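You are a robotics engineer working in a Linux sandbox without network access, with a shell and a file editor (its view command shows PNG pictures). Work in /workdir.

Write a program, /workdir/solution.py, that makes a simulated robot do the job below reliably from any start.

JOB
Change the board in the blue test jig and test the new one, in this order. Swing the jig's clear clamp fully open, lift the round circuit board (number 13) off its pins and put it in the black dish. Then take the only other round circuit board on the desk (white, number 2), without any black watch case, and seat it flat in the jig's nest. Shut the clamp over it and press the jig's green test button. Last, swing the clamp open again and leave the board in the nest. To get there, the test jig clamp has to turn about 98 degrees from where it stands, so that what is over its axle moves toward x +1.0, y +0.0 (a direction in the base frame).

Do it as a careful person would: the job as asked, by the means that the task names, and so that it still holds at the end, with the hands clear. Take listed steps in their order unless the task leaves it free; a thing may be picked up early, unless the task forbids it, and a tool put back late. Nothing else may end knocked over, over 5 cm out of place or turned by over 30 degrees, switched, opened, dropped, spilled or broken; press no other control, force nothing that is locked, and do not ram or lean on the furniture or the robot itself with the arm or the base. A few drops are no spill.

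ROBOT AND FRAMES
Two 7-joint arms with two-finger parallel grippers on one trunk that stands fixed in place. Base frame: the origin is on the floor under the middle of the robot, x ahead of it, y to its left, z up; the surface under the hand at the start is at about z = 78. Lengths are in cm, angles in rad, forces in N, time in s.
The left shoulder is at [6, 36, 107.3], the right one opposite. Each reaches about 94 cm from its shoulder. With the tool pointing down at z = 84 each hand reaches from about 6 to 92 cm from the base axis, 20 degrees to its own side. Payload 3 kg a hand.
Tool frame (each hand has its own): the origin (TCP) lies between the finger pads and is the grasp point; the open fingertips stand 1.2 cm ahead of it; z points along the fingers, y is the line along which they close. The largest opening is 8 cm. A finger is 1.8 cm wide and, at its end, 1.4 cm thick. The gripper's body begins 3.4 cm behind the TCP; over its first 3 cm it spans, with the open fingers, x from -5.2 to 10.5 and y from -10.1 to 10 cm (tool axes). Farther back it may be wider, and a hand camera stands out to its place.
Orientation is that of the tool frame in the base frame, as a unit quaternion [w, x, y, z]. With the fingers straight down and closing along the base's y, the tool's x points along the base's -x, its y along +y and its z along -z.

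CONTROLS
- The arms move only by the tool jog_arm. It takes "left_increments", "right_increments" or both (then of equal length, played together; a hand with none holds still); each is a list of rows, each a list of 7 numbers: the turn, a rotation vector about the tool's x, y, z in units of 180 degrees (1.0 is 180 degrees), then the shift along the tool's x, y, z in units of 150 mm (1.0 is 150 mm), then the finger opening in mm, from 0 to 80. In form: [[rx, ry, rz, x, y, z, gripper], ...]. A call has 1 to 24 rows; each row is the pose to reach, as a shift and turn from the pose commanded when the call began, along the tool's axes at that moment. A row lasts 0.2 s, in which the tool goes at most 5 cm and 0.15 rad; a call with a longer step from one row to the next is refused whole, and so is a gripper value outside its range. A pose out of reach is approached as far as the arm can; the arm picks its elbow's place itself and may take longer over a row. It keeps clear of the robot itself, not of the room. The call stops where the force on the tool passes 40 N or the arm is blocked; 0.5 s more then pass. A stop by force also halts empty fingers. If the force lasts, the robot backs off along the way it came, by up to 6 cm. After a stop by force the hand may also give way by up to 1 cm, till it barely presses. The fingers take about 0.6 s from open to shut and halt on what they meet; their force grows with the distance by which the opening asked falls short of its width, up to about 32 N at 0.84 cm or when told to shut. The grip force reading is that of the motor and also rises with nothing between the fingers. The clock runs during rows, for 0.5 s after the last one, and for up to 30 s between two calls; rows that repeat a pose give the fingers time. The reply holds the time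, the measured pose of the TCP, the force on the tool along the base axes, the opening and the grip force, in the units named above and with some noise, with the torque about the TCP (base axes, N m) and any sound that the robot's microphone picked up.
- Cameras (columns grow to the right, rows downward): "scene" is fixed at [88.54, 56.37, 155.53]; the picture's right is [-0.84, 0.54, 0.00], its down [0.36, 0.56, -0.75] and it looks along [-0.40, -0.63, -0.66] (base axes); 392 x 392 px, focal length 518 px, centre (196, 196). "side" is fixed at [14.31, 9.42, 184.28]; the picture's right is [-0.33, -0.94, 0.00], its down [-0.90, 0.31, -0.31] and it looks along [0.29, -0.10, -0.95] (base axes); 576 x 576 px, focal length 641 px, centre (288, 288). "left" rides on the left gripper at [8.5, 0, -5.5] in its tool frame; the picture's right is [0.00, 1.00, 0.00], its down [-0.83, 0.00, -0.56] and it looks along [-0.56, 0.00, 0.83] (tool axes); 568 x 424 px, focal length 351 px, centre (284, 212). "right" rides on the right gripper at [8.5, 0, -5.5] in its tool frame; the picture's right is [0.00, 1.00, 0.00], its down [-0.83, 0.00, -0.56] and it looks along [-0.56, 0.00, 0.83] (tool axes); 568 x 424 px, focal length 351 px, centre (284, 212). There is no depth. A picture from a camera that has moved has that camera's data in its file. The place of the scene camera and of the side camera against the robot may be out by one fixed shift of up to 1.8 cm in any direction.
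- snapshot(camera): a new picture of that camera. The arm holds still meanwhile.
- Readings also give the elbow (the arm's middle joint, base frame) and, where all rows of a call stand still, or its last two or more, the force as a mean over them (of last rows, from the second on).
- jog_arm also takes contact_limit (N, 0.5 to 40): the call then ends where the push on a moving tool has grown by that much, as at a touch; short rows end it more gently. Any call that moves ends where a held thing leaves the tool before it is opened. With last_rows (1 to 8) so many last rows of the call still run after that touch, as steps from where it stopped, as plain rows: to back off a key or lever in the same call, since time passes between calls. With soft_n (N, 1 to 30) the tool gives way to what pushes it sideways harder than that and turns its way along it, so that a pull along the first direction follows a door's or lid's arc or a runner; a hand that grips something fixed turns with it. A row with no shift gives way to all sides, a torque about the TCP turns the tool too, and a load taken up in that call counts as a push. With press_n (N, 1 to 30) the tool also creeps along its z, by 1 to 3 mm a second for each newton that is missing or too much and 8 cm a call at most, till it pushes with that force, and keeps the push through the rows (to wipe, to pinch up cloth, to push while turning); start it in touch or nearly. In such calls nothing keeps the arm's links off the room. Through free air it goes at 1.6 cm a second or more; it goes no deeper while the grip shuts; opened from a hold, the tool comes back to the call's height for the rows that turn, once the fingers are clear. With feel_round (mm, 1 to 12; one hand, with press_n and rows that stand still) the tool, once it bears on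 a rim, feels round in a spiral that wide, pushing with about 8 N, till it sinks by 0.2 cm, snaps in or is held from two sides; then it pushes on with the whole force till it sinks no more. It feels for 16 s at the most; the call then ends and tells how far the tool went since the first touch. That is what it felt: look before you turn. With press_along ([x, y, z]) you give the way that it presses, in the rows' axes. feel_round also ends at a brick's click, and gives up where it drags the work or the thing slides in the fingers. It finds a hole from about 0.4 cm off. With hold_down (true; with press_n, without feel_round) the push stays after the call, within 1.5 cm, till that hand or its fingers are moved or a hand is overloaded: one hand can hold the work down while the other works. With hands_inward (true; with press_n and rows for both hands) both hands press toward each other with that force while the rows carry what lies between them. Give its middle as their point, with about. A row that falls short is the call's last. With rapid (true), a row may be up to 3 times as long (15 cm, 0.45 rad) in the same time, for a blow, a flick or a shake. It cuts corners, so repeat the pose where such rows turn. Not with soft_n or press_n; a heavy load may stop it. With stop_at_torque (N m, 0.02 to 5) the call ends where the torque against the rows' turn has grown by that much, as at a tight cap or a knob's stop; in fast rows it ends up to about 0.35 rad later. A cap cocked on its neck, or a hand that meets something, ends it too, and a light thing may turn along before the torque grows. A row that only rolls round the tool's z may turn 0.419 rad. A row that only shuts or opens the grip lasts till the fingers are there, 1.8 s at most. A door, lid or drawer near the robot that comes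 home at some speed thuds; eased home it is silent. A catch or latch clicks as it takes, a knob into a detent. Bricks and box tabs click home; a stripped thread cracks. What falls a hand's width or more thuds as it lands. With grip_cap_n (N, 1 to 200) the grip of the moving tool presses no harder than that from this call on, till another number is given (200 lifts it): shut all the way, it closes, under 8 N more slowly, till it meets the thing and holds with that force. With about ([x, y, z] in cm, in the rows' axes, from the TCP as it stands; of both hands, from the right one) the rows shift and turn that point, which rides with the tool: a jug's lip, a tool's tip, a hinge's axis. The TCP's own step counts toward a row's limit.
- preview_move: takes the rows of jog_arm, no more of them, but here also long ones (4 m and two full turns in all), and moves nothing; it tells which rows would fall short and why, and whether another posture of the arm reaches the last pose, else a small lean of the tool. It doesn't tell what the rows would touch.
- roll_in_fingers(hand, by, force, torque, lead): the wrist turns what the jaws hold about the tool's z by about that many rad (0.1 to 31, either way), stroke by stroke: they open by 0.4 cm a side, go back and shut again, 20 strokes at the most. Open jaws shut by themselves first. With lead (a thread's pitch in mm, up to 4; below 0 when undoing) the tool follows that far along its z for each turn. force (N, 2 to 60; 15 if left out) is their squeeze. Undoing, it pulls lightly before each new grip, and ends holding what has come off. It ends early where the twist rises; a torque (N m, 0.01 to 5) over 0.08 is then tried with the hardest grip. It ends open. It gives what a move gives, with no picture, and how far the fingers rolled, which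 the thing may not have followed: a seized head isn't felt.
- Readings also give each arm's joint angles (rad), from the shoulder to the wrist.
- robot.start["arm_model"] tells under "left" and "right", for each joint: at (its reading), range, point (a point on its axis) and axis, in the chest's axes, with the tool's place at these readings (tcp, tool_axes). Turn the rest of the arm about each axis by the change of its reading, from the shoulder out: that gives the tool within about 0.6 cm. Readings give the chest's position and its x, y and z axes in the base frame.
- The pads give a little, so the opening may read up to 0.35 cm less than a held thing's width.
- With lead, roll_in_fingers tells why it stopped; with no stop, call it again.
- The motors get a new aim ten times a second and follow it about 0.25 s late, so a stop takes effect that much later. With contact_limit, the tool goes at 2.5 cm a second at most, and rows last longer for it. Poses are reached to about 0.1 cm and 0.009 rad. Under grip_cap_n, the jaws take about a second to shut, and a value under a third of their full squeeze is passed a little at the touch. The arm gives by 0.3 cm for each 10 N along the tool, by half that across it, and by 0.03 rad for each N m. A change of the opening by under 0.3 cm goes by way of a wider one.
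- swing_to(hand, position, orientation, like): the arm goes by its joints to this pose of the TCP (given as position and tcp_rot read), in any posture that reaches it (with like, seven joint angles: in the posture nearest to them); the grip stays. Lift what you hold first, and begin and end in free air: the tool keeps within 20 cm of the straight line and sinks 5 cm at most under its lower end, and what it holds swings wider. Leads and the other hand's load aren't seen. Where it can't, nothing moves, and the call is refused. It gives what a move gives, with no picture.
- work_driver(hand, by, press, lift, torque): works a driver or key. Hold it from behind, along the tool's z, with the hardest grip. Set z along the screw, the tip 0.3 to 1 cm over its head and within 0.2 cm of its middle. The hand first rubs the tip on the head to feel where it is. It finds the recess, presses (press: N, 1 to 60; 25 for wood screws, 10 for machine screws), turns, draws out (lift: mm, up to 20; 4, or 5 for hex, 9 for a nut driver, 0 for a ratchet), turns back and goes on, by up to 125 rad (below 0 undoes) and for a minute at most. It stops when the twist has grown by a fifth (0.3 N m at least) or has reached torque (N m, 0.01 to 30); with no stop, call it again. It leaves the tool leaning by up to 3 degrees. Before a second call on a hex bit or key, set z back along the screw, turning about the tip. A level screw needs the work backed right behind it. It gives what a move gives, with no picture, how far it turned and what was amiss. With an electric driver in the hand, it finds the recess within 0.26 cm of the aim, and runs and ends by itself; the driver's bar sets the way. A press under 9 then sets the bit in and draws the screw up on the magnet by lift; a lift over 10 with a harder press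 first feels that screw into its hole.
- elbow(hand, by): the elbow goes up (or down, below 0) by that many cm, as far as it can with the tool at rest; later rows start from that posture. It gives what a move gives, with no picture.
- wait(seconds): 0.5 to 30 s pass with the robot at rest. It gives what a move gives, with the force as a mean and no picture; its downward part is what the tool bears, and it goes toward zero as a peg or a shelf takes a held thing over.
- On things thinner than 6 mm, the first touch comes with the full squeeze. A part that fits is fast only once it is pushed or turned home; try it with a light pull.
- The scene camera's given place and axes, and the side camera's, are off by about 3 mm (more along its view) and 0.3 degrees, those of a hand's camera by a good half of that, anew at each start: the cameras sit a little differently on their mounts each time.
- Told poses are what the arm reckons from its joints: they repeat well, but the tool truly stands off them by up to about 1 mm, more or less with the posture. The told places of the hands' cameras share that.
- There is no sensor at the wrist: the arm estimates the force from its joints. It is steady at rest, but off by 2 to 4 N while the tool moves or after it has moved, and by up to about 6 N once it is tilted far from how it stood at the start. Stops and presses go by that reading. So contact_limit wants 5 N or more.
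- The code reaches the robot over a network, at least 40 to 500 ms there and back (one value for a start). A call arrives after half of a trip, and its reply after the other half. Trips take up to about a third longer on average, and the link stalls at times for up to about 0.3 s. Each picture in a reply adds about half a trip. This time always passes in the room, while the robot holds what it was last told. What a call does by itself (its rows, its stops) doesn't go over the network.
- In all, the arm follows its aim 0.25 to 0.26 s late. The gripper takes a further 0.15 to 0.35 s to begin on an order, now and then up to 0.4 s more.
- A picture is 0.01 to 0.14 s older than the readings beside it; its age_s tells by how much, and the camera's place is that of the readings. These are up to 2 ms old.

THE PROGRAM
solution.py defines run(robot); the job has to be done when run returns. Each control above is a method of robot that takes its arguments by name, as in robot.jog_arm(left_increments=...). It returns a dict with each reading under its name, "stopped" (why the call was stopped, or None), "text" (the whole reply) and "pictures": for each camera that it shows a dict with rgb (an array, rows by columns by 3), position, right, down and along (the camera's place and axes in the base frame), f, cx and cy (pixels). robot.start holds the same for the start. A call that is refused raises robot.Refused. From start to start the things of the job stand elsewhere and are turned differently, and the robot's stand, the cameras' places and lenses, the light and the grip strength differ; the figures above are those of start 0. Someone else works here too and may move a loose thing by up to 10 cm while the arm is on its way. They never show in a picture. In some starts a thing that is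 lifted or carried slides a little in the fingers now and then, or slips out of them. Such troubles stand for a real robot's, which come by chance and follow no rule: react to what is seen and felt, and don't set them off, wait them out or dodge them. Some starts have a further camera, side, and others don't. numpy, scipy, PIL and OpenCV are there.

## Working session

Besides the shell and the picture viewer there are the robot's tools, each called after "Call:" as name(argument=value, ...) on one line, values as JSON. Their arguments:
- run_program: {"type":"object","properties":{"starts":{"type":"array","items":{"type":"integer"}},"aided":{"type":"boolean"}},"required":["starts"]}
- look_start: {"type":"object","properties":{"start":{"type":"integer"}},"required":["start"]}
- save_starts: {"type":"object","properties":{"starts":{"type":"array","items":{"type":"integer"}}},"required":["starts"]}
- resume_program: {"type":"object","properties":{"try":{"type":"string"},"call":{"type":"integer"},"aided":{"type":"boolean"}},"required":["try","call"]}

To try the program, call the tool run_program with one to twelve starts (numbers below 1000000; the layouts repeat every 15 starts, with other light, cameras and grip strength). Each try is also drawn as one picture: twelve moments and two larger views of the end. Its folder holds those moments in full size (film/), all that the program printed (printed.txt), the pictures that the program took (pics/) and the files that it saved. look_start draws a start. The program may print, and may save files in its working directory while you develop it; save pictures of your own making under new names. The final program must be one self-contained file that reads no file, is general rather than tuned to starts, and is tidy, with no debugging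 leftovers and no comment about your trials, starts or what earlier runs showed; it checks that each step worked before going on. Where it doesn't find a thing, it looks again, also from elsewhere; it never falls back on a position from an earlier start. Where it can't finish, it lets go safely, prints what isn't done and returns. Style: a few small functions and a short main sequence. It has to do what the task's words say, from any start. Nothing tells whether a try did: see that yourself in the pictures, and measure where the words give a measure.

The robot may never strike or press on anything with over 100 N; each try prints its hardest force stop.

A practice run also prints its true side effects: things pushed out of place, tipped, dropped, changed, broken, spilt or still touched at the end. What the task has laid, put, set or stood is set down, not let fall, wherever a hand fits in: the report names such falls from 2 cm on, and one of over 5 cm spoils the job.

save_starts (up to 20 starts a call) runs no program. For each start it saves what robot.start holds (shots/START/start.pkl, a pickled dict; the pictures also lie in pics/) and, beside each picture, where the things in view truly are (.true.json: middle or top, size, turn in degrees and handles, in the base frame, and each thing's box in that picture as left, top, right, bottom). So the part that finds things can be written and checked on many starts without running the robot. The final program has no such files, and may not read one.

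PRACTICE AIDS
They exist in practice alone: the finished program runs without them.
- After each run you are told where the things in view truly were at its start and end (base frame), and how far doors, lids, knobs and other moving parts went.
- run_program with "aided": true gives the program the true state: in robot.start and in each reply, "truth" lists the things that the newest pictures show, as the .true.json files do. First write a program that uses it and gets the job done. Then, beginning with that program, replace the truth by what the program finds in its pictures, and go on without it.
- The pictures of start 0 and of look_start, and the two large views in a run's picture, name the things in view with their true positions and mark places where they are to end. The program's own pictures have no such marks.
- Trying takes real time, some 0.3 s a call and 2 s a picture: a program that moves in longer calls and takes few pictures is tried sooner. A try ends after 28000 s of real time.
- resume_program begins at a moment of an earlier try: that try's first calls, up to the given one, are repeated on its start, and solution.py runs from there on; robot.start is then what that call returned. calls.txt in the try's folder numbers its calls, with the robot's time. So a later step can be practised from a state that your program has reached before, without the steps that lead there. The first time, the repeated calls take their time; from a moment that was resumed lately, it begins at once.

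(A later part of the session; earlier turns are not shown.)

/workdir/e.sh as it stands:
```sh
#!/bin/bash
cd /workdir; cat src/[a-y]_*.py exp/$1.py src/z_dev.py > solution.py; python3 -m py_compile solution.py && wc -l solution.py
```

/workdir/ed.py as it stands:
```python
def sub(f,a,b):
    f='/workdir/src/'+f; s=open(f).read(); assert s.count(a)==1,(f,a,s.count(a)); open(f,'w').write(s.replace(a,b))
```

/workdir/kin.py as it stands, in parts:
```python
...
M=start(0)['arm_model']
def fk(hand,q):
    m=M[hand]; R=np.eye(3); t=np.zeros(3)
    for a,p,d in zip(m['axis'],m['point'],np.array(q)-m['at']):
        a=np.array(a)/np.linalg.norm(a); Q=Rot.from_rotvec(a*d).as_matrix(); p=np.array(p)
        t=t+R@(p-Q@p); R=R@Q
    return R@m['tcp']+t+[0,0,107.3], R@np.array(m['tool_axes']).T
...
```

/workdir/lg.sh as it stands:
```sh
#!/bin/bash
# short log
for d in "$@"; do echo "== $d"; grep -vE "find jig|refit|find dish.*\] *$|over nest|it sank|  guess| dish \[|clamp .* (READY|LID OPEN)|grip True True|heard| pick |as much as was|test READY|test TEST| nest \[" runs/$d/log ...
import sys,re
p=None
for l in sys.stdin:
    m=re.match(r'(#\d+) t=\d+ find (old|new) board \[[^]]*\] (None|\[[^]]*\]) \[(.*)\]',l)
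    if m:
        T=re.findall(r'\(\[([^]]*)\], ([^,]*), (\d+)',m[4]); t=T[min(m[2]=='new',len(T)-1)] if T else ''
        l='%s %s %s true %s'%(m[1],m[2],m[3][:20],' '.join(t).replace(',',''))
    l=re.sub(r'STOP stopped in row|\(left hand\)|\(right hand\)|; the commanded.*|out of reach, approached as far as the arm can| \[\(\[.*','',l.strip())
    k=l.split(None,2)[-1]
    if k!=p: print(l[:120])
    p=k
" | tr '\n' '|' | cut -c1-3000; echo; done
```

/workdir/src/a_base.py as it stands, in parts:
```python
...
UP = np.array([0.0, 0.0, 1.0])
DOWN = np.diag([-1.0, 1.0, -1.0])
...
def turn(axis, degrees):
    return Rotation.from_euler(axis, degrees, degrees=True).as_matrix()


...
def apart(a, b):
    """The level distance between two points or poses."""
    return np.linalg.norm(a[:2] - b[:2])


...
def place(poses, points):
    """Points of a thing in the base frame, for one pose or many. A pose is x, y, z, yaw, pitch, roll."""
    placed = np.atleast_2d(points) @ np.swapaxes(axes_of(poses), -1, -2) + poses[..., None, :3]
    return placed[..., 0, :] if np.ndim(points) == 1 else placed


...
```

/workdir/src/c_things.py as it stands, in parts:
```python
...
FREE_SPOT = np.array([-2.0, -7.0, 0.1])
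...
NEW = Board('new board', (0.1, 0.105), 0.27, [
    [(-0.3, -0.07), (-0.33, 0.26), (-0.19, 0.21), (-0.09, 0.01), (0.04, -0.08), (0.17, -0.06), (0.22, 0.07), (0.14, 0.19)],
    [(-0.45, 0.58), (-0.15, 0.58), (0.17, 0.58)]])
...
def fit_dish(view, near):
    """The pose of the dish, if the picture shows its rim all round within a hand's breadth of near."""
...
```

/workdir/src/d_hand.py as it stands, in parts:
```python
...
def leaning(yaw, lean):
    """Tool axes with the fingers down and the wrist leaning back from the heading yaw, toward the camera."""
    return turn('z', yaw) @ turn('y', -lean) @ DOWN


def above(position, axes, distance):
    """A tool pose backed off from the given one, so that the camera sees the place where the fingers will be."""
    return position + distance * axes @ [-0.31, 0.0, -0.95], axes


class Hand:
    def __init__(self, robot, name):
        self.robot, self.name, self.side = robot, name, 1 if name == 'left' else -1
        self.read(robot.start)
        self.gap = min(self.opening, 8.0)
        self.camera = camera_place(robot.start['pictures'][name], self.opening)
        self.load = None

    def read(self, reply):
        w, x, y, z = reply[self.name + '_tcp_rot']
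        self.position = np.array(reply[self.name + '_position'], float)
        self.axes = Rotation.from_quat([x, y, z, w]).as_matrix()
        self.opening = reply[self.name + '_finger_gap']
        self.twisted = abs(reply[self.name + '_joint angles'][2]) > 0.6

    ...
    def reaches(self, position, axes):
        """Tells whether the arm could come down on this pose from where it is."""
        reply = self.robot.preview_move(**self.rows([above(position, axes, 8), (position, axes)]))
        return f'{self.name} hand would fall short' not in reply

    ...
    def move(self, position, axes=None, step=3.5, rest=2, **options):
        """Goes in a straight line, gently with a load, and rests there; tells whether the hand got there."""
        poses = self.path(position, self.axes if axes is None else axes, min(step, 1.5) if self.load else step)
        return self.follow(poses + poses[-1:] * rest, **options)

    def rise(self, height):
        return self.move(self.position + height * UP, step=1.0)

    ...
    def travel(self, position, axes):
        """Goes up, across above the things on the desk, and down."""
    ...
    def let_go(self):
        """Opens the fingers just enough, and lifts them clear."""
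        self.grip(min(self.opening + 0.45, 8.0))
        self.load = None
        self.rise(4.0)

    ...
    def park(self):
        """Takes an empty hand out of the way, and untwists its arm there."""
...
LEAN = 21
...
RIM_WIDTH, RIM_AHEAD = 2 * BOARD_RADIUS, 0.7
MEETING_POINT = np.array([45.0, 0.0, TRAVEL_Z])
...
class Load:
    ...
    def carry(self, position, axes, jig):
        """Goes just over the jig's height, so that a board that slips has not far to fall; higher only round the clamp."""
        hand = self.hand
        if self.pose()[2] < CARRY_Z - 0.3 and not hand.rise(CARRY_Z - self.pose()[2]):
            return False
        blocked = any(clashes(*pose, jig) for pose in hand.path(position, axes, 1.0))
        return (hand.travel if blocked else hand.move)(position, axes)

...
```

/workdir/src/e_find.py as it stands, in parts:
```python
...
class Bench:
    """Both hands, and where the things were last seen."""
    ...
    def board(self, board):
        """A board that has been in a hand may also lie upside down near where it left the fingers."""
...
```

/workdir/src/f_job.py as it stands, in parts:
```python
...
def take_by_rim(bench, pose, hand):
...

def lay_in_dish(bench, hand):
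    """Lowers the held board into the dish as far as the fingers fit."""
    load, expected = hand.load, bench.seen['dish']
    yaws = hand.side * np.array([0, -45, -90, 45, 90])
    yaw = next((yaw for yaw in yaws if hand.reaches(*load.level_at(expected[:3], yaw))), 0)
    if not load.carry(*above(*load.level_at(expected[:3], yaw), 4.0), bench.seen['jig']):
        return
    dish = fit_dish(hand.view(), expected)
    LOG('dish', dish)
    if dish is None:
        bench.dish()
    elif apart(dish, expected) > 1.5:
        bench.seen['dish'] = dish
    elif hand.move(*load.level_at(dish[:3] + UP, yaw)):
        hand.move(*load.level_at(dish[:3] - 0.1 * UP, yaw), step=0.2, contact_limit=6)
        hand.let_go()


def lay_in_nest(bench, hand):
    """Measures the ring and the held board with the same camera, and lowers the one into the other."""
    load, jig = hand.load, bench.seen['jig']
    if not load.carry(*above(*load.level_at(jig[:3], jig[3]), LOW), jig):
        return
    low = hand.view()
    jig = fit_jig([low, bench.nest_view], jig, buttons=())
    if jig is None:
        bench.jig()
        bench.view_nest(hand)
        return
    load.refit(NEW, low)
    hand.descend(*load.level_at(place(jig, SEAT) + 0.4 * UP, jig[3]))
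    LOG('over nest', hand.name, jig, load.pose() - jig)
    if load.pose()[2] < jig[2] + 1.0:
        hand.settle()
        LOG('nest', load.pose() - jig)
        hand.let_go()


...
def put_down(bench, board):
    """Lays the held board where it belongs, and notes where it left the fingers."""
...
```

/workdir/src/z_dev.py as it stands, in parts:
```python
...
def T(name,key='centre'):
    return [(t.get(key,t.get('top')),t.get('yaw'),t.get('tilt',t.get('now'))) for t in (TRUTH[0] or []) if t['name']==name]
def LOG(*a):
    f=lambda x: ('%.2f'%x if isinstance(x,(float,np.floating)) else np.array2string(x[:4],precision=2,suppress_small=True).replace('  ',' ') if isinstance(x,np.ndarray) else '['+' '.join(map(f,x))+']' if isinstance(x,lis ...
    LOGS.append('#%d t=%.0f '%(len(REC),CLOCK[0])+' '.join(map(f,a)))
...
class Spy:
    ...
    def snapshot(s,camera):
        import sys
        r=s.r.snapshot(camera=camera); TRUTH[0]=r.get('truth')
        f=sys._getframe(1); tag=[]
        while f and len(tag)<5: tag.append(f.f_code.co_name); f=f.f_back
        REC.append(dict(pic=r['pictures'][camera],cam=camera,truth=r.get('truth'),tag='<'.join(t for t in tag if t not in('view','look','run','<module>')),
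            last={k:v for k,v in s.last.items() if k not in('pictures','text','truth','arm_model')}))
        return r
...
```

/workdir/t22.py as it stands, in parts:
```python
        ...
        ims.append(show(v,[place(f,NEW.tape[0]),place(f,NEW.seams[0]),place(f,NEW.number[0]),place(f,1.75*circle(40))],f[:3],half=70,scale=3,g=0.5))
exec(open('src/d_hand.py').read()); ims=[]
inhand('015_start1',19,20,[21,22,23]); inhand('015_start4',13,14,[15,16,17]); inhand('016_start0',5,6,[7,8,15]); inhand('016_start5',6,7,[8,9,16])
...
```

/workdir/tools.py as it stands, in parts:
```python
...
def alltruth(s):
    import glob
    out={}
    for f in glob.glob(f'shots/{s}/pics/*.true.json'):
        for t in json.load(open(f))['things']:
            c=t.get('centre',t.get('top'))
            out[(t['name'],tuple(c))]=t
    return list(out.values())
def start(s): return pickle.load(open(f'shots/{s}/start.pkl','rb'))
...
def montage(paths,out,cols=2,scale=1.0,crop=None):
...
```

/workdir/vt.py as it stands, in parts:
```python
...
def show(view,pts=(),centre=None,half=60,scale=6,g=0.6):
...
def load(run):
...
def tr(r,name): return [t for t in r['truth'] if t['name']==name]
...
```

View /workdir/o.png

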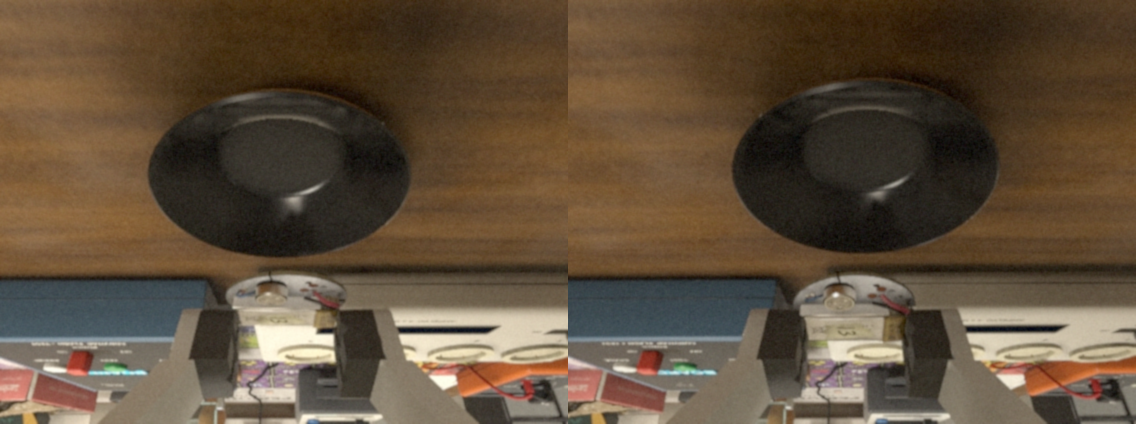

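```bash
cd /workdir && cat kin.py | head -40; python3 - <<'E'
from vt import *
st=start(0); m=st['arm_model']['left']
print({k:v for k,v in m.items() if k!='joints'} if isinstance(m,dict) else m)
for j in m.get('joints',[]): print(j)
for s in range(15):
    A=alltruth(s); print(s,[(t['name'][:7],t.get('centre',t.get('top'))[:2],t.get('yaw')) for t in A if t['name'] in('parts dish','circuit board','charger')])
E
```

```text
from base import *
from tools import start
from scipy.optimize import least_squares
M=start(0)['arm_model']
def fk(hand,q):
    m=M[hand]; R=np.eye(3); t=np.zeros(3)
    for a,p,d in zip(m['axis'],m['point'],np.array(q)-m['at']):
        a=np.array(a)/np.linalg.norm(a); Q=Rot.from_rotvec(a*d).as_matrix(); p=np.array(p)
        t=t+R@(p-Q@p); R=R@Q
    return R@m['tcp']+t+[0,0,107.3], R@np.array(m['tool_axes']).T
def ik(hand,p,R,q0=None):
    m=M[hand]; rg=np.array(m['range']); q0=np.array(m['at']) if q0 is None else q0
    def f(q):
        P,Q=fk(hand,q); return np.r_[P-p,30*Rot.from_matrix(Q@R.T).as_rotvec(),0.02*(q-q0)]
    r=least_squares(f,q0,bounds=(rg[:,0],rg[:,1])); return r.x,np.linalg.norm(r.fun[:6])
if __name__=='__main__':
    for hand,p in [('right',[66.7,21.5,83.6]),('right',[71.7,16.5,83.6]),('right',[71.7,21.5,83.6]),('right',[66.7,16.5,83.6]),('right',[71.7,16.5,92]),('left',[74.6,-10.7,80.6]),('left',[79.6,-15.7,80.6])]:
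        for yaw in (0,20) if hand=='right' else (-43,):
            for lean in (0,15,20,25):
                q,e=ik(hand,np.array(p),Rz(yaw)@Ry(-lean)@DOWN); print(hand,p,yaw,lean,round(e,2),np.round(q,2))
    for lean in (0,-15,-30,-40):
        q,e=ik('left',np.array([78,16.5,89.2]),Ry(-lean)@DOWN); print(lean,round(e,2),np.round(q,2))
{'at': [-0.00873, -0.31992, 0.08674, 2.44241, 0.03072, 1.01805, 0.05864], 'range': [[-2.86234, 2.86234], [-1.72788, 1.72788], [-2.86234, 2.86234], [0.10472, 3.03687], [-2.86234, 2.86234], [-0.57596, 3.12414], [-3.64774, 2.07694]], 'point': [[6.0, 36.0, 0.0], [6.0, 36.0, 0.0], [-3.94, 35.91, 30.0], [3.87, 35.27, 32.58], [40.81, 32.9, 19.44], [40.81, 32.9, 19.44], [49.6, 32.41, 8.74]], 'axis': [[0.0, 0.0, -1.0], [-0.0087, 1.0, 0.0], [0.3145, 0.0027, -0.9493], [0.0735, 0.9969, 0.0272], [-0.8498, 0.0483, 0.525], [0.0574, 0.9984, 0.001], [-0.0002, -0.001, 1.0]], 'slides': [False, False, False, False, False, False, False], 'tcp': [49.6, 32.42, -1.26], 'tool_axes': [[-1.0, -0.0013, -0.0002], [-0.0013, 1.0, 0.001], [0.0002, 0.001, -1.0]]}
0 [('circuit', [66.7, 11.5], -90.0), ('parts d', [30.3, -4.6], 9.0), ('circuit', [74.6, -20.7], -90.0), ('charger', [56.5, 31.5], -90.0)]
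1 [('circuit', [66.7, 21.5], -90.0), ('parts d', [43.0, 21.2], 41.0), ('circuit', [74.6, -10.7], -90.0), ('charger', [56.5, 41.5], -90.0)]
2 [('circuit', [66.7, 16.5], -90.0), ('parts d', [31.1, 1.1], -106.0), ('circuit', [74.6, -15.7], -90.0), ('charger', [56.5, 36.5], -90.0)]
3 [('circuit', [66.7, 16.5], -90.0), ('parts d', [40.5, 25.8], -58.0), ('circuit', [74.6, -15.7], -90.0), ('charger', [56.5, 36.5], -90.0)]
4 [('circuit', [66.7, 16.5], -90.0), ('parts d', [26.1, -13.3], -78.0), ('circuit', [74.6, -15.7], -90.0), ('charger', [56.5, 36.5], -90.0)]
5 [('circuit', [66.7, 16.5], -90.0), ('parts d', [32.1, -3.7], 106.0), ('circuit', [74.6, -15.7], -90.0), ('charger', [56.5, 36.5], -90.0)]
6 [('circuit', [66.7, 11.5], -90.0), ('parts d', [28.3, 1.9], -88.0), ('circuit', [74.6, -20.7], -90.0), ('charger', [56.5, 31.5], -90.0)]
7 [('circuit', [66.7, 11.5], -90.0), ('parts d', [42.0, 19.2], 65.0), ('circuit', [74.6, -20.7], -90.0), ('charger', [56.5, 31.5], -90.0)]
8 [('circuit', [66.7, 11.5], -90.0), ('parts d', [35.8, -7.3], 108.0), ('circuit', [74.6, -20.7], -90.0), ('charger', [56.5, 31.5], -90.0)]
9 [('circuit', [71.7, 16.5], -90.0), ('parts d', [34.0, 7.3], -147.0), ('circuit', [79.6, -15.7], -90.0), ('charger', [61.5, 36.5], -90.0)]
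10 [('circuit', [66.7, 16.5], -90.0), ('parts d', [35.0, 28.1], 123.0), ('circuit', [74.6, -15.7], -90.0), ('charger', [56.5, 36.5], -90.0)]
11 [('circuit', [66.7, 16.5], -90.0), ('parts d', [36.8, -5.6], -107.0), ('circuit', [74.6, -15.7], -90.0), ('charger', [56.5, 36.5], -90.0)]
12 [('circuit', [66.7, 16.5], -90.0), ('parts d', [31.6, -4.8], -26.0), ('circuit', [74.6, -15.7], -90.0), ('charger', [56.5, 36.5], -90.0)]
13 [('circuit', [66.7, 11.5], -90.0), ('parts d', [36.5, -1.1], -23.0), ('circuit', [74.6, -20.7], -90.0), ('charger', [56.5, 31.5], -90.0)]
14 [('circuit', [66.7, 16.5], -90.0), ('parts d', [41.4, 20.1], 67.0), ('circuit', [74.6, -15.7], -90.0)]
```

```bash
cd /workdir && python3 - <<'E'
from kin import *
for z in (80,85):
  for lean in (0,21):
    out=[]
    for d in (20,25,30,35,40,45,50,55,60,65,70,75):
        m=M['left']; rg=np.array(m['range'])
        def f(x):
            q=np.array([0,x[0],0,x[1],0,x[2],0]); P,Q=fk('left',q); return [P[0]-6-d,P[2]-z,30*(Q[0,2]-np.sin(np.radians(lean)))]
        r=least_squares(f,[0,2.4,0.5]); out.append((d,np.round(r.x,2).tolist()))
    print(z,lean,' '.join('%d:%s'%(d,x) for d,x in out))
E
```

```text
80 0 20:[-0.09, 3.29, -0.06] 25:[-0.02, 3.15, 0.01] 30:[0.06, 3.01, 0.08] 35:[0.14, 2.86, 0.15] 40:[0.22, 2.71, 0.22] 45:[0.3, 2.55, 0.29] 50:[0.39, 2.38, 0.37] 55:[0.48, 2.21, 0.46] 60:[0.58, 2.02, 0.55] 65:[0.69, 1.8, 0.65] 70:[0.82, 1.56, 0.76] 75:[0.98, 1.25, 0.91]
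80 21 20:[-1.76, 3.89, 0.65] 25:[0.33, 3.24, -0.8] 30:[0.28, 3.13, -0.64] 35:[0.28, 3.0, -0.51] 40:[0.31, 2.87, -0.4] 45:[0.36, 2.72, -0.31] 50:[0.42, 2.57, -0.21] 55:[0.48, 2.41, -0.12] 60:[0.56, 2.24, -0.03] 65:[0.65, 2.06, 0.07] 70:[0.75, 1.85, 0.17] 75:[0.86, 1.62, 0.29]
85 0 20:[-0.6, 3.35, 0.39] 25:[-0.36, 3.19, 0.31] 30:[-0.2, 3.04, 0.3] 35:[-0.07, 2.88, 0.33] 40:[0.04, 2.73, 0.37] 45:[0.15, 2.57, 0.42] 50:[0.26, 2.4, 0.49] 55:[0.36, 2.22, 0.56] 60:[0.47, 2.03, 0.64] 65:[0.59, 1.82, 0.73] 70:[0.73, 1.58, 0.83] 75:[0.9, 1.27, 0.97]
85 21 20:[-0.33, 3.51, -0.41] 25:[-0.18, 3.36, -0.4] 30:[-0.08, 3.21, -0.35] 35:[0.0, 3.07, -0.29] 40:[0.09, 2.92, -0.23] 45:[0.17, 2.77, -0.16] 50:[0.25, 2.61, -0.09] 55:[0.34, 2.45, -0.01] 60:[0.43, 2.28, 0.07] 65:[0.53, 2.09, 0.15] 70:[0.64, 1.89, 0.25] 75:[0.76, 1.66, 0.36]
```

```bash
cd /workdir && cat > exp/rim.py <<'E'


def run(robot):
    bench = Bench(robot)
    jig = bench.jig()[0]
    pose, hand, view = bench.board(NEW)
    def note(s):
        hand.view(); LOG(s, hand.opening, T('circuit board'), hand.position)
    take_by_rim(bench, pose, hand)
    note('lifted')
    for k in range(4):
        hand.read(robot.wait(seconds=6)); note('waited')
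    hand.move(place(jig, FREE_SPOT) + 4 * UP); note('moved')
    p = hand.position + 6 * UP
    for a in (15, 30, 45, 60):
        hand.move(p, turn('x', a) @ DOWN); note('turned %d' % a)
    hand.move(p, DOWN); note('back')
    put_down(bench, NEW); note('down')
    right = hand; right.park(); left = bench.hands[0]
    def facing(hand, distance):
        axes = turn('x', -90 * hand.side) @ DOWN @ turn('z', 45)
        return MEETING_POINT - (RIM_AHEAD + distance) * axes[:, 2], axes
    left.gap = 4.7; right.gap = 3.5
    LOG('meet', left.travel(*facing(left, 8)), right.travel(*facing(right, 0)), left.move(*facing(left, 0), step=0.6, contact_limit=10), left.position, right.position)
    LOG(robot.last['left_joint angles'], robot.last['right_joint angles'], robot.last['left_elbow'])
    robot.snapshot(camera='scene')
    for h in (left, right):
        h.move(*facing(h, 8)); h.move(MEETING_POINT + [0, 30 * h.side, 0], DOWN); h.park()
    for xy in ((35, 28.1), (40.5, 25.8), (43, 21.2), (28, 25), (26.1, -13.3), (31, 1)):
        for rel in (70, 100):
            left.travel(jig[:3] + 8 * UP, leaning(0, LEAN))
            yaw = np.degrees(np.arctan2(xy[1] - 36, xy[0] - 6)) + rel
            t = CLOCK[0]; ok = left.reaches(np.array([*xy, 82]), leaning(yaw, LEAN)), left.move(np.array([*xy, 90.4]), leaning(yaw, LEAN), step=1.5), left.move(np.array([*xy, 83]), step=0.5)
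            LOG('dish', xy, rel, ok, CLOCK[0] - t, robot.last['left_joint angles'])
            left.rise(6)
E
./e.sh rim
```

```text
1087 solution.py
```

Call:
run_program(starts=[5], aided=true)

```text
start 5: the program ran to its end; ended at 407 s after 161 calls; force stops 0; side effects: none; picture: runs/030_start5/film.png
truly, at the start (base frame, cm): test jig clamp middle [66.7, 16.5, 83.7], turned to 0.0 degrees (shut 0.0, open 100.0); circuit board middle [66.7, 16.5, 82.5], turned -90.0 degrees; parts dish middle [32.1, -3.7, 79.2], turned 106.0 degrees; circuit board middle [74.6, -15.7, 79.5], turned -90.0 degrees; test jig nest top [66.7, 16.5, 82.0], turned -90.0 degrees; test jig test button middle [58.4, 13.5, 82.1], slid to -0.0 (shut 0.0, open 0.2); test jig erase button middle [58.4, 9.1, 82.1], slid to -0.0 (shut 0.0, open 0.2); test jig power switch middle [54.5, 12.9, 82.7], slid to 1.2 (shut 0.0, open 1.2); charger middle [56.5, 36.5, 79.7], turned -90.0 degrees; charger power switch middle [53.7, 44.9, 81.7], slid to 0.0 (shut 0.0, open 1.2); wristwatch middle [67.1, -15.2, 80.2], turned -90.0 degrees; test jig flash button middle [58.4, 17.9, 82.1], slid to -0.0 (shut 0.0, open 0.2); first part of the stud strap middle [68.2, -11.7, 79.6], turned to -0.3 degrees (shut -40.0, open 40.0); build list middle [56.0, -25.7, 78.0], its own corners [[51.8, -14.5, 78.0], [48.9, -35.3, 78.0], [60.3, -36.9, 78.0], [63.2, -16.1, 78.0]], 100% lying open; second part of the stud strap middle [70.2, -10.5, 79.1], turned to -0.1 degrees (shut -40.0, open 40.0); first part of the holed strap middle [69.4, -17.8, 79.6], turned to 0.3 degrees (shut -40.0, open 40.0)
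truly, at the end (base frame, cm): test jig clamp middle [66.7, 16.5, 83.7], turned to 0.0 degrees (shut 0.0, open 100.0); circuit board middle [66.7, 16.5, 82.5], turned -90.0 degrees; parts dish middle [32.1, -3.7, 79.2], turned 106.0 degrees; circuit board middle [64.6, 9.6, 82.4], turned -90.0 degrees; test jig nest top [66.7, 16.5, 82.0], turned -90.0 degrees; test jig test button middle [58.4, 13.5, 82.1], slid to -0.0 (shut 0.0, open 0.2); test jig power switch middle [54.5, 12.9, 82.7], slid to 1.2 (shut 0.0, open 1.2); top gift box lid middle [73.2, -44.5, 94.5], turned to -0.0 degrees (shut 0.0, open 150.0); test jig erase button middle [58.4, 9.1, 82.1], slid to -0.0 (shut 0.0, open 0.2); top gift box middle [73.4, -44.6, 91.8], turned -96.0 degrees; build list middle [56.0, -25.7, 78.0], its own corners [[51.8, -14.5, 78.0], [48.9, -35.3, 78.0], [60.3, -36.9, 78.0], [63.2, -16.1, 78.0]], 100% lying open; middle gift box lid middle [73.6, -44.1, 89.0], turned to -0.0 degrees (shut 0.0, open 150.0); test jig flash button middle [58.4, 17.9, 82.1], slid to -0.0 (shut 0.0, open 0.2); middle gift box middle [73.8, -44.1, 86.3], turned -94.0 degrees; test jig middle [61.5, 13.5, 80.9], turned -90.0 degrees; bottom gift box lid middle [73.1, -43.9, 83.4], turned to -0.0 degrees (shut 0.0, open 150.0)
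truly, parts that move: test jig clamp turns from 0 (shut) to 100 (open) degrees: 0 at the start, 0 to 0 on the way, 0 at the end; test jig test button slides from 0 (shut) to 2 (open) mm: -0 at the start, -0 to -0 on the way, -0 at the end; test jig erase button slides from 0 (shut) to 2 (open) mm: -0 at the start, -0 to -0 on the way, -0 at the end; test jig power switch slides from 0 (shut) to 12 (open) mm: 12 at the start, 12 to 12 on the way, 12 at the end; charger power switch slides from 0 (shut) to 12 (open) mm: 0 at the start, 0 to 0 on the way, 0 at the end; test jig flash button slides from 0 (shut) to 2 (open) mm: -0 at the start, -0 to -0 on the way, -0 at the end; first part of the stud strap turns from -40 (shut) to 40 (open) degrees: -0.3 at the start, -0.3 to 0 on the way, 0 at the end; second part of the stud strap turns from -40 (shut) to 40 (open) degrees: -0.1 at the start, -0.1 to -0.1 on the way, -0.1 at the end
```

```bash
cd /workdir && grep -v "guess\|find" runs/030_start5/log.txt | cut -c1-220
```

```text
#8 t=46 rim 0.09 [ 74.59 -15.61 79.49 130.69] [ 2.61 -0.5 ]
#8 t=67 grip True True 3.40 [-0.02 0.09 0.14]
#9 t=69 lifted 3.40 [([66.7, 16.5, 82.5], -90.0, 0) ([74.6, -15.6, 81.9], -90.0, 0)] [ 74.54 -15.61 82.76]
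#10 t=69 waited 3.40 [([66.7, 16.5, 82.5], -90.0, 0) ([74.6, -15.6, 81.9], -90.0, 0)] [ 74.54 -15.61 82.76]
#11 t=69 waited 3.40 [([66.7, 16.5, 82.5], -90.0, 0) ([74.6, -15.6, 81.9], -90.0, 0)] [ 74.54 -15.61 82.76]
#12 t=69 waited 3.40 [([66.7, 16.5, 82.5], -90.0, 0) ([74.6, -15.6, 81.9], -90.0, 0)] [ 74.54 -15.61 82.76]
#13 t=69 waited 3.40 [([66.7, 16.5, 82.5], -90.0, 0) ([74.6, -15.6, 81.9], -90.0, 0)] [ 74.54 -15.61 82.76]
#14 t=102 moved 3.40 [([66.7, 16.5, 82.5], -90.0, 0) ([64.9, 9.6, 85.7], -90.0, 0)] [64.79 9.6 86.48]
#15 t=104 turned 15 3.40 [([66.7, 16.5, 82.5], -90.0, 0) ([64.9, 9.8, 91.7], -91.0, 16)] [64.85 9.6 92.53]
#16 t=106 turned 30 3.40 [([66.7, 16.5, 82.5], -90.0, 0) ([64.9, 9.9, 91.7], -91.0, 30)] [64.83 9.52 92.47]
#17 t=108 turned 45 3.40 [([66.7, 16.5, 82.5], -90.0, 0) ([64.8, 10.2, 91.9], -91.0, 45)] [64.73 9.64 92.55]
#18 t=110 turned 60 3.40 [([66.7, 16.5, 82.5], -90.0, 0) ([64.9, 10.3, 92.0], -91.0, 60)] [64.85 9.58 92.42]
#19 t=114 back 3.40 [([66.7, 16.5, 82.5], -90.0, 0) ([64.8, 9.6, 91.6], -90.0, 1)] [64.76 9.64 92.48]
#20 t=127 down 3.89 [([66.7, 16.5, 82.5], -90.0, 0) ([64.6, 9.6, 82.4], -90.0, 0)] [64.54 9.63 87.33]
#20 t=146 meet True True True [44.91 0.7 95.08] [44.93 -0.71 94.87]
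#20 t=146 [0.65 0.27 -0.26 2.48 1.96 1.48 -1.97] [0.72 0.28 -0.33 2.48 1.97 1.50 -0.39] [20.21 27.91 135.61]
#21 t=176    left hand out of reach, approached as far as the arm can: row 10 (row 10: the arm would meet the robot's body; short by 
#21 t=176 dish (35, 28.1) 70 (True, True, False) 9.40 [-0.06 -0.25 0.37 3.03 -0.86 0.35 2.08]
#21 t=197 dish (35, 28.1) 100 (True, True, True) 10.80 [-0.91 -0.30 1.42 2.96 -0.12 0.37 2.08]
#21 t=217 dish (40.5, 25.8) 70 (True, True, True) 9.40 [-1.29 -0.29 1.71 2.88 -0.45 0.17 1.82]
#21 t=236 dish (40.5, 25.8) 100 (True, True, True) 9.20 [-1.31 -0.35 1.82 2.78 0.00 0.42 1.96]
#21 t=255 dish (43, 21.2) 70 (True, True, True) 8.80 [-1.27 -0.49 1.96 2.76 0.40 0.20 1.18]
#21 t=274 dish (43, 21.2) 100 (True, True, True) 8.90 [-1.20 -0.68 1.90 2.63 0.64 0.56 1.48]
#21 t=291    left hand out of reach, approached as far as the arm can: row 1 (row 1: joint 4 at its end (1 is at the shoulder); short
#21 t=292    left hand out of reach, approached as far as the arm can: row 2 (row 2: joint 2, 4 at its end (1 is at the shoulder); sh
#21 t=292 dish (28, 25) 70 (False, False, False) 7.90 [-0.29 -1.72 1.64 3.03 1.48 1.39 0.50]
#21 t=312 dish (28, 25) 100 (True, True, True) 11.50 [-0.38 -1.29 1.79 2.99 1.39 1.11 1.20]
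#21 t=336 dish (26.1, -13.3) 70 (True, True, True) 13.00 [-0.68 -0.90 2.04 2.28 0.88 0.54 0.80]
#21 t=360 dish (26.1, -13.3) 100 (True, True, True) 12.90 [-0.72 -0.94 2.01 2.17 0.73 0.78 1.40]
#21 t=382 dish (31, 1) 70 (True, True, True) 11.30 [-0.71 -0.66 2.00 2.63 0.79 0.33 0.88]
#21 t=404 dish (31, 1) 100 (True, True, True) 11.40 [-0.68 -0.83 1.91 2.51 0.79 0.67 1.37]
```

```bash
cd /workdir && python3 - <<'E'
from ed import sub
s=open('src/f_job.py').read()
a=s.index('def lay_in_dish'); b=s.index('def lay_in_nest')
s=s[:a]+'''def lay_in_dish(bench, hand):
    """Lowers the held board into the dish as far as the fingers fit; near its shoulder the arm needs the hand upright."""
    def over(dish, height):
        lean = np.interp(apart(dish, hand.shoulder), [25, 44], [-15, LEAN])
        axes = leaning(yaw, lean)
        return dish[:3] + height * UP - axes @ hand.load.offset, axes

    dish, jig = bench.seen['dish'], bench.seen['jig']
    for yaw in hand.side * np.array([0, -45, -90, 45, 0]):
        if hand.reaches(*over(dish, 0)):
            break
    if not hand.load.carry(*above(*over(dish, 0), 4.2), jig):
        return
    found = fit_dish(hand.view(), dish)
    LOG('dish', yaw, found)
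    if found is not None and apart(found, dish) > 1.5:
        bench.seen['dish'] = found
        return
    dish = bench.dish()[0] if found is None else found
    if hand.travel(*over(dish, 2.5)):
        hand.move(*over(dish, -0.1), step=0.4, contact_limit=6)
        hand.let_go()


'''+s[b:]
open('src/f_job.py','w').write(s)
sub('d_hand.py','''        self.read(robot.start)
''','''        self.shoulder = np.array([6.0, 36.0 * self.side])
        self.read(robot.start)
''')
E
./e.sh flip
```

```text
1069 solution.py
```

Call:
run_program(starts=[10,3], aided=true)

```text
start 10: the program ran to its end; ended at 419 s after 192 calls; force stops 0; side effects: none; picture: runs/031_start10/film.png
truly, at the start (base frame, cm): test jig clamp middle [66.7, 16.5, 83.7], turned to 0.0 degrees (shut 0.0, open 100.0); circuit board middle [66.7, 16.5, 82.5], turned -90.0 degrees; parts dish middle [35.0, 28.1, 79.2], turned 123.0 degrees; circuit board middle [74.6, -15.7, 79.5], turned -90.0 degrees; test jig nest top [66.7, 16.5, 82.0], turned -90.0 degrees; test jig test button middle [58.4, 13.5, 82.1], slid to -0.0 (shut 0.0, open 0.2); charger power switch middle [53.7, 44.9, 81.7], slid to 0.0 (shut 0.0, open 1.2); test jig power switch middle [54.5, 12.9, 82.7], slid to 1.2 (shut 0.0, open 1.2); test jig erase button middle [58.4, 9.1, 82.1], slid to -0.0 (shut 0.0, open 0.2); charger middle [56.5, 36.5, 79.7], turned -90.0 degrees; twin-tip probe middle [68.0, 39.9, 78.6], turned -90.0 degrees; multimeter dial middle [73.1, 53.5, 82.1], turned to 0.0 degrees (shut 0.0, open 120.0); test jig flash button middle [58.4, 17.9, 82.1], slid to -0.0 (shut 0.0, open 0.2); test jig middle [61.5, 13.5, 80.9], turned -90.0 degrees; probe lead middle [73.4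, 43.5, 78.7]; wristwatch middle [67.1, -15.2, 80.2], turned -90.0 degrees
truly, at the end (base frame, cm): test jig clamp middle [71.1, 16.5, 87.1], turned to 100.0 degrees (shut 0.0, open 100.0); circuit board middle [34.4, 28.0, 78.8], turned -89.0 degrees; parts dish middle [35.0, 28.1, 79.2], turned 123.0 degrees; circuit board middle [74.6, -15.7, 79.5], turned -90.0 degrees; test jig nest top [66.7, 16.5, 82.0], turned -90.0 degrees; test jig test button middle [58.4, 13.5, 82.1], slid to -0.0 (shut 0.0, open 0.2); charger power switch middle [53.7, 44.9, 81.7], slid to 0.0 (shut 0.0, open 1.2); charger middle [56.5, 36.5, 79.7], turned -90.0 degrees; top gift box lid middle [73.2, -44.5, 94.5], turned to -0.0 degrees (shut 0.0, open 150.0); top gift box middle [73.5, -44.6, 91.8], turned -96.0 degrees; build list middle [56.0, -25.7, 78.0], its own corners [[51.8, -14.5, 78.0], [48.9, -35.3, 78.0], [60.3, -36.9, 78.0], [63.2, -16.1, 78.0]], 100% lying open; middle gift box lid middle [73.6, -44.1, 89.0], turned to -0.0 degrees (shut 0.0, open 150.0); test jig flash button middle [58.4, 17.9, 82.1], slid to -0.0 (shut 0.0, open 0.2); test jig power switch middle [54.5, 12.9, 82.7], slid to 1.2 (shut 0.0, open 1.2); middle gift box middle [73.9, -44.1, 86.3], turned -94.0 degrees; twin-tip probe middle [68.0, 39.9, 78.6], turned -90.0 degrees
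truly, parts that move: test jig clamp turns from 0 (shut) to 100 (open) degrees: 0 at the start, 0 to 100 on the way, 100 at the end; test jig test button slides from 0 (shut) to 2 (open) mm: -0 at the start, -0 to -0 on the way, -0 at the end; charger power switch slides from 0 (shut) to 12 (open) mm: 0 at the start, 0 to 0 on the way, 0 at the end; test jig power switch slides from 0 (shut) to 12 (open) mm: 12 at the start, 12 to 12 on the way, 12 at the end; test jig erase button slides from 0 (shut) to 2 (open) mm: -0 at the start, -0 to -0 on the way, -0 at the end; multimeter dial turns from 0 (shut) to 120 (open) degrees: 0 at the start, 0 to 0 on the way, 0 at the end; test jig flash button slides from 0 (shut) to 2 (open) mm: -0 at the start, -0 to -0 on the way, -0 at the end; bottom gift box lid turns from 0 (shut) to 150 (open) degrees: -0 at the start, -0 to -0 on the way, -0 at the end
Stopped: the old board is nowhere to be seen. Not done: put the old board in the dish; flip; seat the new board; shut the clamp; press the test button; open the clamp again

start 3: the program ran to its end; ended at 489 s after 233 calls; force stops 2, the hardest at 40 N; side effects: none; picture: runs/031_start3/film.png
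truly, at the start (base frame, cm): test jig clamp middle [66.7, 16.5, 83.7], turned to 0.0 degrees (shut 0.0, open 100.0); circuit board middle [66.7, 16.5, 82.5], turned -90.0 degrees; parts dish middle [40.5, 25.8, 79.2], turned -58.0 degrees; circuit board middle [74.6, -15.7, 79.5], turned -90.0 degrees; test jig nest top [66.7, 16.5, 82.0], turned -90.0 degrees; test jig test button middle [58.4, 13.5, 82.1], slid to -0.0 (shut 0.0, open 0.2); wristwatch middle [67.1, -15.2, 80.2], turned -90.0 degrees; build list middle [56.0, -25.7, 78.0], its own corners [[51.8, -14.5, 78.0], [48.9, -35.3, 78.0], [60.3, -36.9, 78.0], [63.2, -16.1, 78.0]], 100% lying open; first part of the stud strap middle [68.2, -11.7, 79.6], turned to -0.3 degrees (shut -40.0, open 40.0); first part of the holed strap middle [69.4, -17.8, 79.6], turned to 0.3 degrees (shut -40.0, open 40.0); second part of the stud strap middle [70.2, -10.5, 79.1], turned to -0.1 degrees (shut -40.0, open 40.0); test jig erase button middle [58.4, 9.1, 82.1], slid to -0.0 (shut 0.0, open 0.2); charger power switch middle [53.7, 44.9, 81.7], slid to 0.0 (shut 0.0, open 1.2); charger middle [56.5, 36.5, 79.7], turned -90.0 degrees; test jig flash button middle [58.4, 17.9, 82.1], slid to -0.0 (shut 0.0, open 0.2); test jig power switch middle [54.5, 12.9, 82.7], slid to 1.2 (shut 0.0, open 1.2)
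truly, at the end (base frame, cm): test jig clamp middle [70.9, 16.6, 87.1], turned to 100.0 degrees (shut 0.0, open 100.0); circuit board middle [40.3, 25.8, 78.8], turned -90.0 degrees; parts dish middle [40.5, 25.8, 79.2], turned -58.0 degrees; circuit board middle [66.5, 16.5, 82.5], turned -129.0 degrees; test jig nest top [66.5, 16.5, 82.0], turned -90.0 degrees; test jig test button middle [58.3, 13.4, 82.1], slid to -0.0 (shut 0.0, open 0.2); charger power switch middle [53.7, 44.9, 81.7], slid to 0.0 (shut 0.0, open 1.2); charger middle [56.5, 36.5, 79.7], turned -90.0 degrees; top gift box lid middle [73.2, -44.5, 94.5], turned to -0.0 degrees (shut 0.0, open 150.0); top gift box middle [73.4, -44.6, 91.8], turned -96.0 degrees; build list middle [56.0, -25.7, 78.0], its own corners [[51.8, -14.5, 78.0], [48.9, -35.3, 78.0], [60.3, -36.9, 78.0], [63.2, -16.1, 78.0]], 100% lying open; middle gift box lid middle [73.6, -44.1, 89.0], turned to -0.0 degrees (shut 0.0, open 150.0); test jig flash button middle [58.2, 17.8, 82.1], slid to -0.0 (shut 0.0, open 0.2); test jig power switch middle [54.4, 12.8, 82.7], slid to 1.2 (shut 0.0, open 1.2); middle gift box middle [73.8, -44.1, 86.3], turned -94.0 degrees; twin-tip probe middle [68.0, 39.9, 78.6], turned -90.0 degrees
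truly, parts that move: test jig clamp turns from 0 (shut) to 100 (open) degrees: 0 at the start, 0 to 100 on the way, 100 at the end; test jig test button slides from 0 (shut) to 2 (open) mm: -0 at the start, -0 to 1.9 on the way, -0 at the end; first part of the stud strap turns from -40 (shut) to 40 (open) degrees: -0.3 at the start, -0.4 to -0.3 on the way, -0.4 at the end; first part of the holed strap turns from -40 (shut) to 40 (open) degrees: 0.3 at the start, 0.3 to 0.9 on the way, 0.9 at the end; second part of the stud strap turns from -40 (shut) to 40 (open) degrees: -0.1 at the start, -0.1 to -0.1 on the way, -0.1 at the end; test jig erase button slides from 0 (shut) to 2 (open) mm: -0 at the start, -0 to -0 on the way, -0 at the end; charger power switch slides from 0 (shut) to 12 (open) mm: 0 at the start, 0 to 0 on the way, 0 at the end; test jig flash button slides from 0 (shut) to 2 (open) mm: -0 at the start, -0 to -0 on the way, -0 at the end
```

```bash
cd /workdir && ./lg.sh 031_start10 031_start3; grep -h " dish " runs/031_*/log.txt | cut -c1-100
```

```text
== 031_start10
#6 t=42    left hand : row 11 (row 11: the arm is stretched; short by 0.4 cm and 0.0|#10 old [66.72 16.48 82.43 9 true 66.7 16.5 82.5 -90.0 0|#12 t=82 dish 0 [ 35.08  28.03  80.  -180. ]|#15 old None true 34.4 28.0 78.8 -89.0 0|

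== 031_start3
#9 old [66.65 16.51 82.34 8 true 66.7 16.5 82.5 -90.0 0|#11 t=77 dish 0 [ 40.56  25.75  80.  -180. ]|#14 old [40.26 25.75 78.8 90 true 40.3 25.8 78.8 -90.0 0|#19 new [ 74.61 -15.62 79.59 true 74.6 -15.7 79.5 -90.0 0|#19 t=131 rim 0.14 [ 74.61 -15.62 79.59 131.03] [ 1.26 -0.12]|#19 t=170 met True [44.97 0.66 94.97] [45.  -0.71 95.02]|#19 t=177 handed True 3.38|#21 new [64.5  9.6 82.47 7.8 true 64.5 9.6 82.4 -180.0 180|#22 t=220 rim 0.14 [64.5  9.6 82.47 7.83] [ -6.12 180.07]|#22 t=234    1 : the force on the tool passed its limit at 40 N (the readings|#22 t=239 grip True False 4.40 [-0.1  0.01 0.05]|#24 new [ 60.47 12.47 82.65  true 60.5 12.5 82.4 -179.0 180|#25 t=255 rim 0.14 [ 60.47 12.47 82.65 -12.73] [ -5.21 182.96]|#25 t=287 met True [44.96 -0.7 94.99] [45.12 0.68 95.12]|#25 t=293 handed True 3.40|#27 new [ 64.52  9.37 82.44  true 64.6 9.4 82.4 -90.0 0|#31 t=381 check LID OPEN|#35 t=442 test FAIL|#36 t=456 clamp -0.50 FAIL|

#7 t=42 find dish [ 93.2  34.  80. -180. ] None 
#8 t=47 find dish [ 35.6  28.4  80. -180. ] [ 35.06  28.17  80.  -180. ] 
#12 t=82 dish 0 [ 35.08  28.03  80.  -180. ]
#13 t=92 find dish [ 35.06  28.17  80.  -180. ] [ 35.08  28.19  80.  -180. ] 
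#7 t=42 find dish [ 39.6  25.2  80. -180. ] [ 40.48  25.81  80.  -180. ] 
#11 t=77 dish 0 [ 40.56  25.75  80.  -180. ]
#12 t=88 find dish [ 40.48  25.81  80.  -180. ] [ 40.47  25.82  80.  -180. ] 
```

```bash
cd /workdir && sed -n '/#13 /,/#22 /p' runs/031_start10/log.txt | cut -c1-200; echo; sed -n '/#21 /,/#25 /p' runs/031_start3/log.txt | cut -c1-200; cat > t28.py <<'E'
from vt import *
R=load('031_start10'); ims=[]
for j in (13,14):
    print(j,R[j]['tag'],R[j]['P']); ims.append(show(R[j]['v'],centre=[34.4,28,78.8],half=70,scale=3))
R=load('031_start3')
for j in (20,21,22):
    print(j,R[j]['tag'],R[j]['P'],tr(R[j],'circuit board')); ims.append(show(R[j]['v'],centre=[64.5,9.6,82.4],half=70,scale=3))
montage(ims,'o.png',cols=3)
E
python3 t28.py
```

```text
#13 t=92 find dish [ 35.06  28.17  80.  -180. ] [ 35.08  28.19  80.  -180. ] 
#15 t=102   guess [34.18 28.03 79.77 91.4 ] [34.44 28.02 78.93 91.31] [ 2.7 -0.81] [0.22 0.39 0.32 1.06]
#15 t=102 find old board [35.04 28.05 83.89 90.14] None [([34.4, 28.0, 78.8], -89.0, 0) ([74.6, -15.7, 79.5], -90.0, 0)]
#19 t=127   guess [ 74.3 -15.74 79.9 149.24] [ 74.68 -15.74 79.28 143.19] [ 10.13 -10.83] [0.52 0.13 0.03 0.62]
#19 t=127 find old board [ 72.92 -14.95 82.08 153.31] None [([34.4, 28.0, 78.8], -89.0, 0) ([74.6, -15.7, 79.5], -90.0, 0)]
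#21 t=142   guess [34.24 27.99 79.78 90.87] [34.45 27.99 78.88 90.86] [ 2.92 -0.56] [0.26 0.28 0.34 1.04]
#21 t=142 find old board [37.11 27.47 82.03 92.04] None [([34.4, 28.0, 78.8], -89.0, 0) ([74.6, -15.7, 79.5], -90.0, 0)]
#23 t=155   guess [ 74.53 -15.69  79.59 -210.23] [ 74.54 -15.72  79.39 -220.17] [ 8.76 -12.61] [0.55 0.16 0.04 0.57]
#23 t=155 find old board [ 75.05 -14.65 81.4 139.07] None [([34.4, 28.0, 78.8], -89.0, 0) ([74.6, -15.7, 79.5], -90.0, 0)]
#26 t=176   guess [ 73.88 -15.77 80.71 151.49] [ 74.56 -15.68 79.51 148.13] [ 5.35 -2.98] [0.44 0.08 0.13 0.78]
#26 t=176 find old board [ 73.09 -17.01 81.52 140.36] None [([34.4, 28.0, 78.8], -89.0, 0) ([74.6, -15.7, 79.5], -90.0, 0)]
#29 t=202   guess [ 74.22 -15.73 80.12 147.59] [ 74.69 -15.73 79.31 147.18] [ 5.55 -1.16] [0.42 0.05 0.12 0.74]
#29 t=202 find old board [ 73.63 -14.51 81.45 152.01] None [([34.4, 28.0, 78.8], -89.0, 0) ([74.6, -15.7, 79.5], -90.0, 0)]
#35 t=256   guess [34.14 28.05 79.78 90.18] [34.43 27.99 78.92 90.98] [ 3.52 -0.11] [0.33 0.29 0.29 1.07]
#35 t=256 find old board [34.38 28.16 80.21 92.15] None [([34.4, 28.0, 78.8], -89.0, 0) ([74.6, -15.7, 79.5], -90.0, 0)]
#39 t=282   guess [ 73.78 -15.64 80.87 153.89] [ 74.6 -15.73 79.38 140.78] [ 10.71 -13.94] [0.55 0.14 0.02 0.59]
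#39 t=282 find old board [ 72.86 -14.9  82.24 153.41] None [([34.4, 28.0, 78.8], -89.0, 0) ([74.6, -15.7, 79.5], -90.0, 0)]
#41 t=298   guess [34.23 27.98 79.85 90.26] [34.44 28.  78.89 90.91] [ 3.39 -1.82] [0.28 0.26 0.34 1.03]
#41 t=298 find old board [36.95 27.49 81.82 92.02] None [([34.4, 28.0, 78.8], -89.0, 0) ([74.6, -15.7, 79.5], -90.0, 0)]
#43 t=311   guess [ 74.51 -15.69  79.61 -208.96] [ 74.55 -15.65  79.58 -211.82] [ 3.94 -2.28] [0.41 0.11 0.11 0.75]
#43 t=311 find old board [ 75.34 -14.31 82.36 140.28] None [([34.4, 28.0, 78.8], -89.0, 0) ([74.6, -15.7, 79.5], -90.0, 0)]
#46 t=333   guess [ 73.86 -15.82 80.82 152.63] [ 74.65 -15.7  79.39 147.33] [ 8.67 -5.64] [0.45 0.07 0.13 0.72]
#46 t=333 find old board [ 73.51 -17.11 80.98 141.63] None [([34.4, 28.0, 78.8], -89.0, 0) ([74.6, -15.7, 79.5], -90.0, 0)]
#49 t=359   guess [ 74.21 -15.75 80.14 149.54] [ 74.67 -15.8  79.22 139.54] [ 9.9 -10.77] [0.52 0.12 0.02 0.62]
#49 t=359 find old board [ 73.87 -15.02 81.04 152.17] None [([34.4, 28.0, 78.8], -89.0, 0) ([74.6, -15.7, 79.5], -90.0, 0)]
#55 t=414   guess [34.12 28.06 79.96 90.24] [34.44 28.02 78.93 91.1 ] [ 4.05 -2.75] [0.27 0.28 0.29 1.07]
#55 t=414 find old board [34.41 28.3 80.08 92.99] None [([34.4, 28.0, 78.8], -89.0, 0) ([74.6, -15.7, 79.5], -90.0, 0)]

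#21 t=215   guess [64.21 9.62 83.02 0. ] [64.5  9.6 82.47 7.83] [ -6.12 180.07] [1.09 0.84]
#21 t=215 find new board [64.65 9.57 86.49 0.34] [64.5  9.6 82.47 7.83] [([40.3, 25.8, 78.8], -90.0, 0) ([64.5, 9.6, 82.4], -180.0, 180)]
#22 t=220 rim 0.14 [64.5  9.6 82.47 7.83] [ -6.12 180.07]
#22 t=234   STOP stopped in row 1 (left hand): the force on the tool passed its limit at 40 N (the readings
#22 t=237   STOP stopped in row 1 (left hand): the force on the tool passed its limit at 40 N (the readings
#22 t=239 grip True False 4.40 [-0.1  0.01 0.05]
#24 t=250   guess [60.3 12.4 83.18 0. ] [ 60.47 12.47 82.65 -12.73] [ -5.21 182.96] [1.07 0.78]
#24 t=250 find new board [64.5  9.6 82.47 7.83] [ 60.47 12.47 82.65 -12.73] [([40.3, 25.8, 78.8], -90.0, 0) ([60.5, 12.5, 82.4], -179.0, 180)]
#25 t=255 rim 0.14 [ 60.47 12.47 82.65 -12.73] [ -5.21 182.96]
13 examine<find<board [34.42 28.05 97.11]
14 examine<find<board<move_old_board [34.44 27.97 93.29]
20 examine<find<board [67.3   9.57 92.99] [{'name': 'circuit board', 'centre': [40.3, 25.8, 78.8], 'size': [3.5, 3.5, 0.8], 'yaw': -90.0, 'tilt': 0, 'foot_top_z': [78.4, 79.2]}, {'name': 'circuit board', 'centre': [64.5, 9.6, 82.4], 'size': [3.5, 3.5, 0.8], 'yaw': -180.0, 'tilt': 180, 'foot_top_z': [82.0, 82.8]}]
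21 view_nest<seat_new_board [66.01 16.53 95.95] [{'name': 'circuit board', 'centre': [40.3, 25.8, 78.8], 'size': [3.5, 3.5, 0.8], 'yaw': -90.0, 'tilt': 0, 'foot_top_z': [78.4, 79.2]}, {'name': 'circuit board', 'centre': [64.5, 9.6, 82.4], 'size': [3.5, 3.5, 0.8], 'yaw': -180.0, 'tilt': 180, 'foot_top_z': [82.0, 82.8]}]
22 examine<find<board [61.6   9.62 96.92] [{'name': 'circuit board', 'centre': [40.3, 25.8, 78.8], 'size': [3.5, 3.5, 0.8], 'yaw': -90.0, 'tilt': 0, 'foot_top_z': [78.4, 79.2]}, {'name': 'circuit board', 'centre': [60.5, 12.5, 82.4], 'size': [3.5, 3.5, 0.8], 'yaw': -179.0, 'tilt': 180, 'foot_top_z': [82.0, 82.8]}]
```

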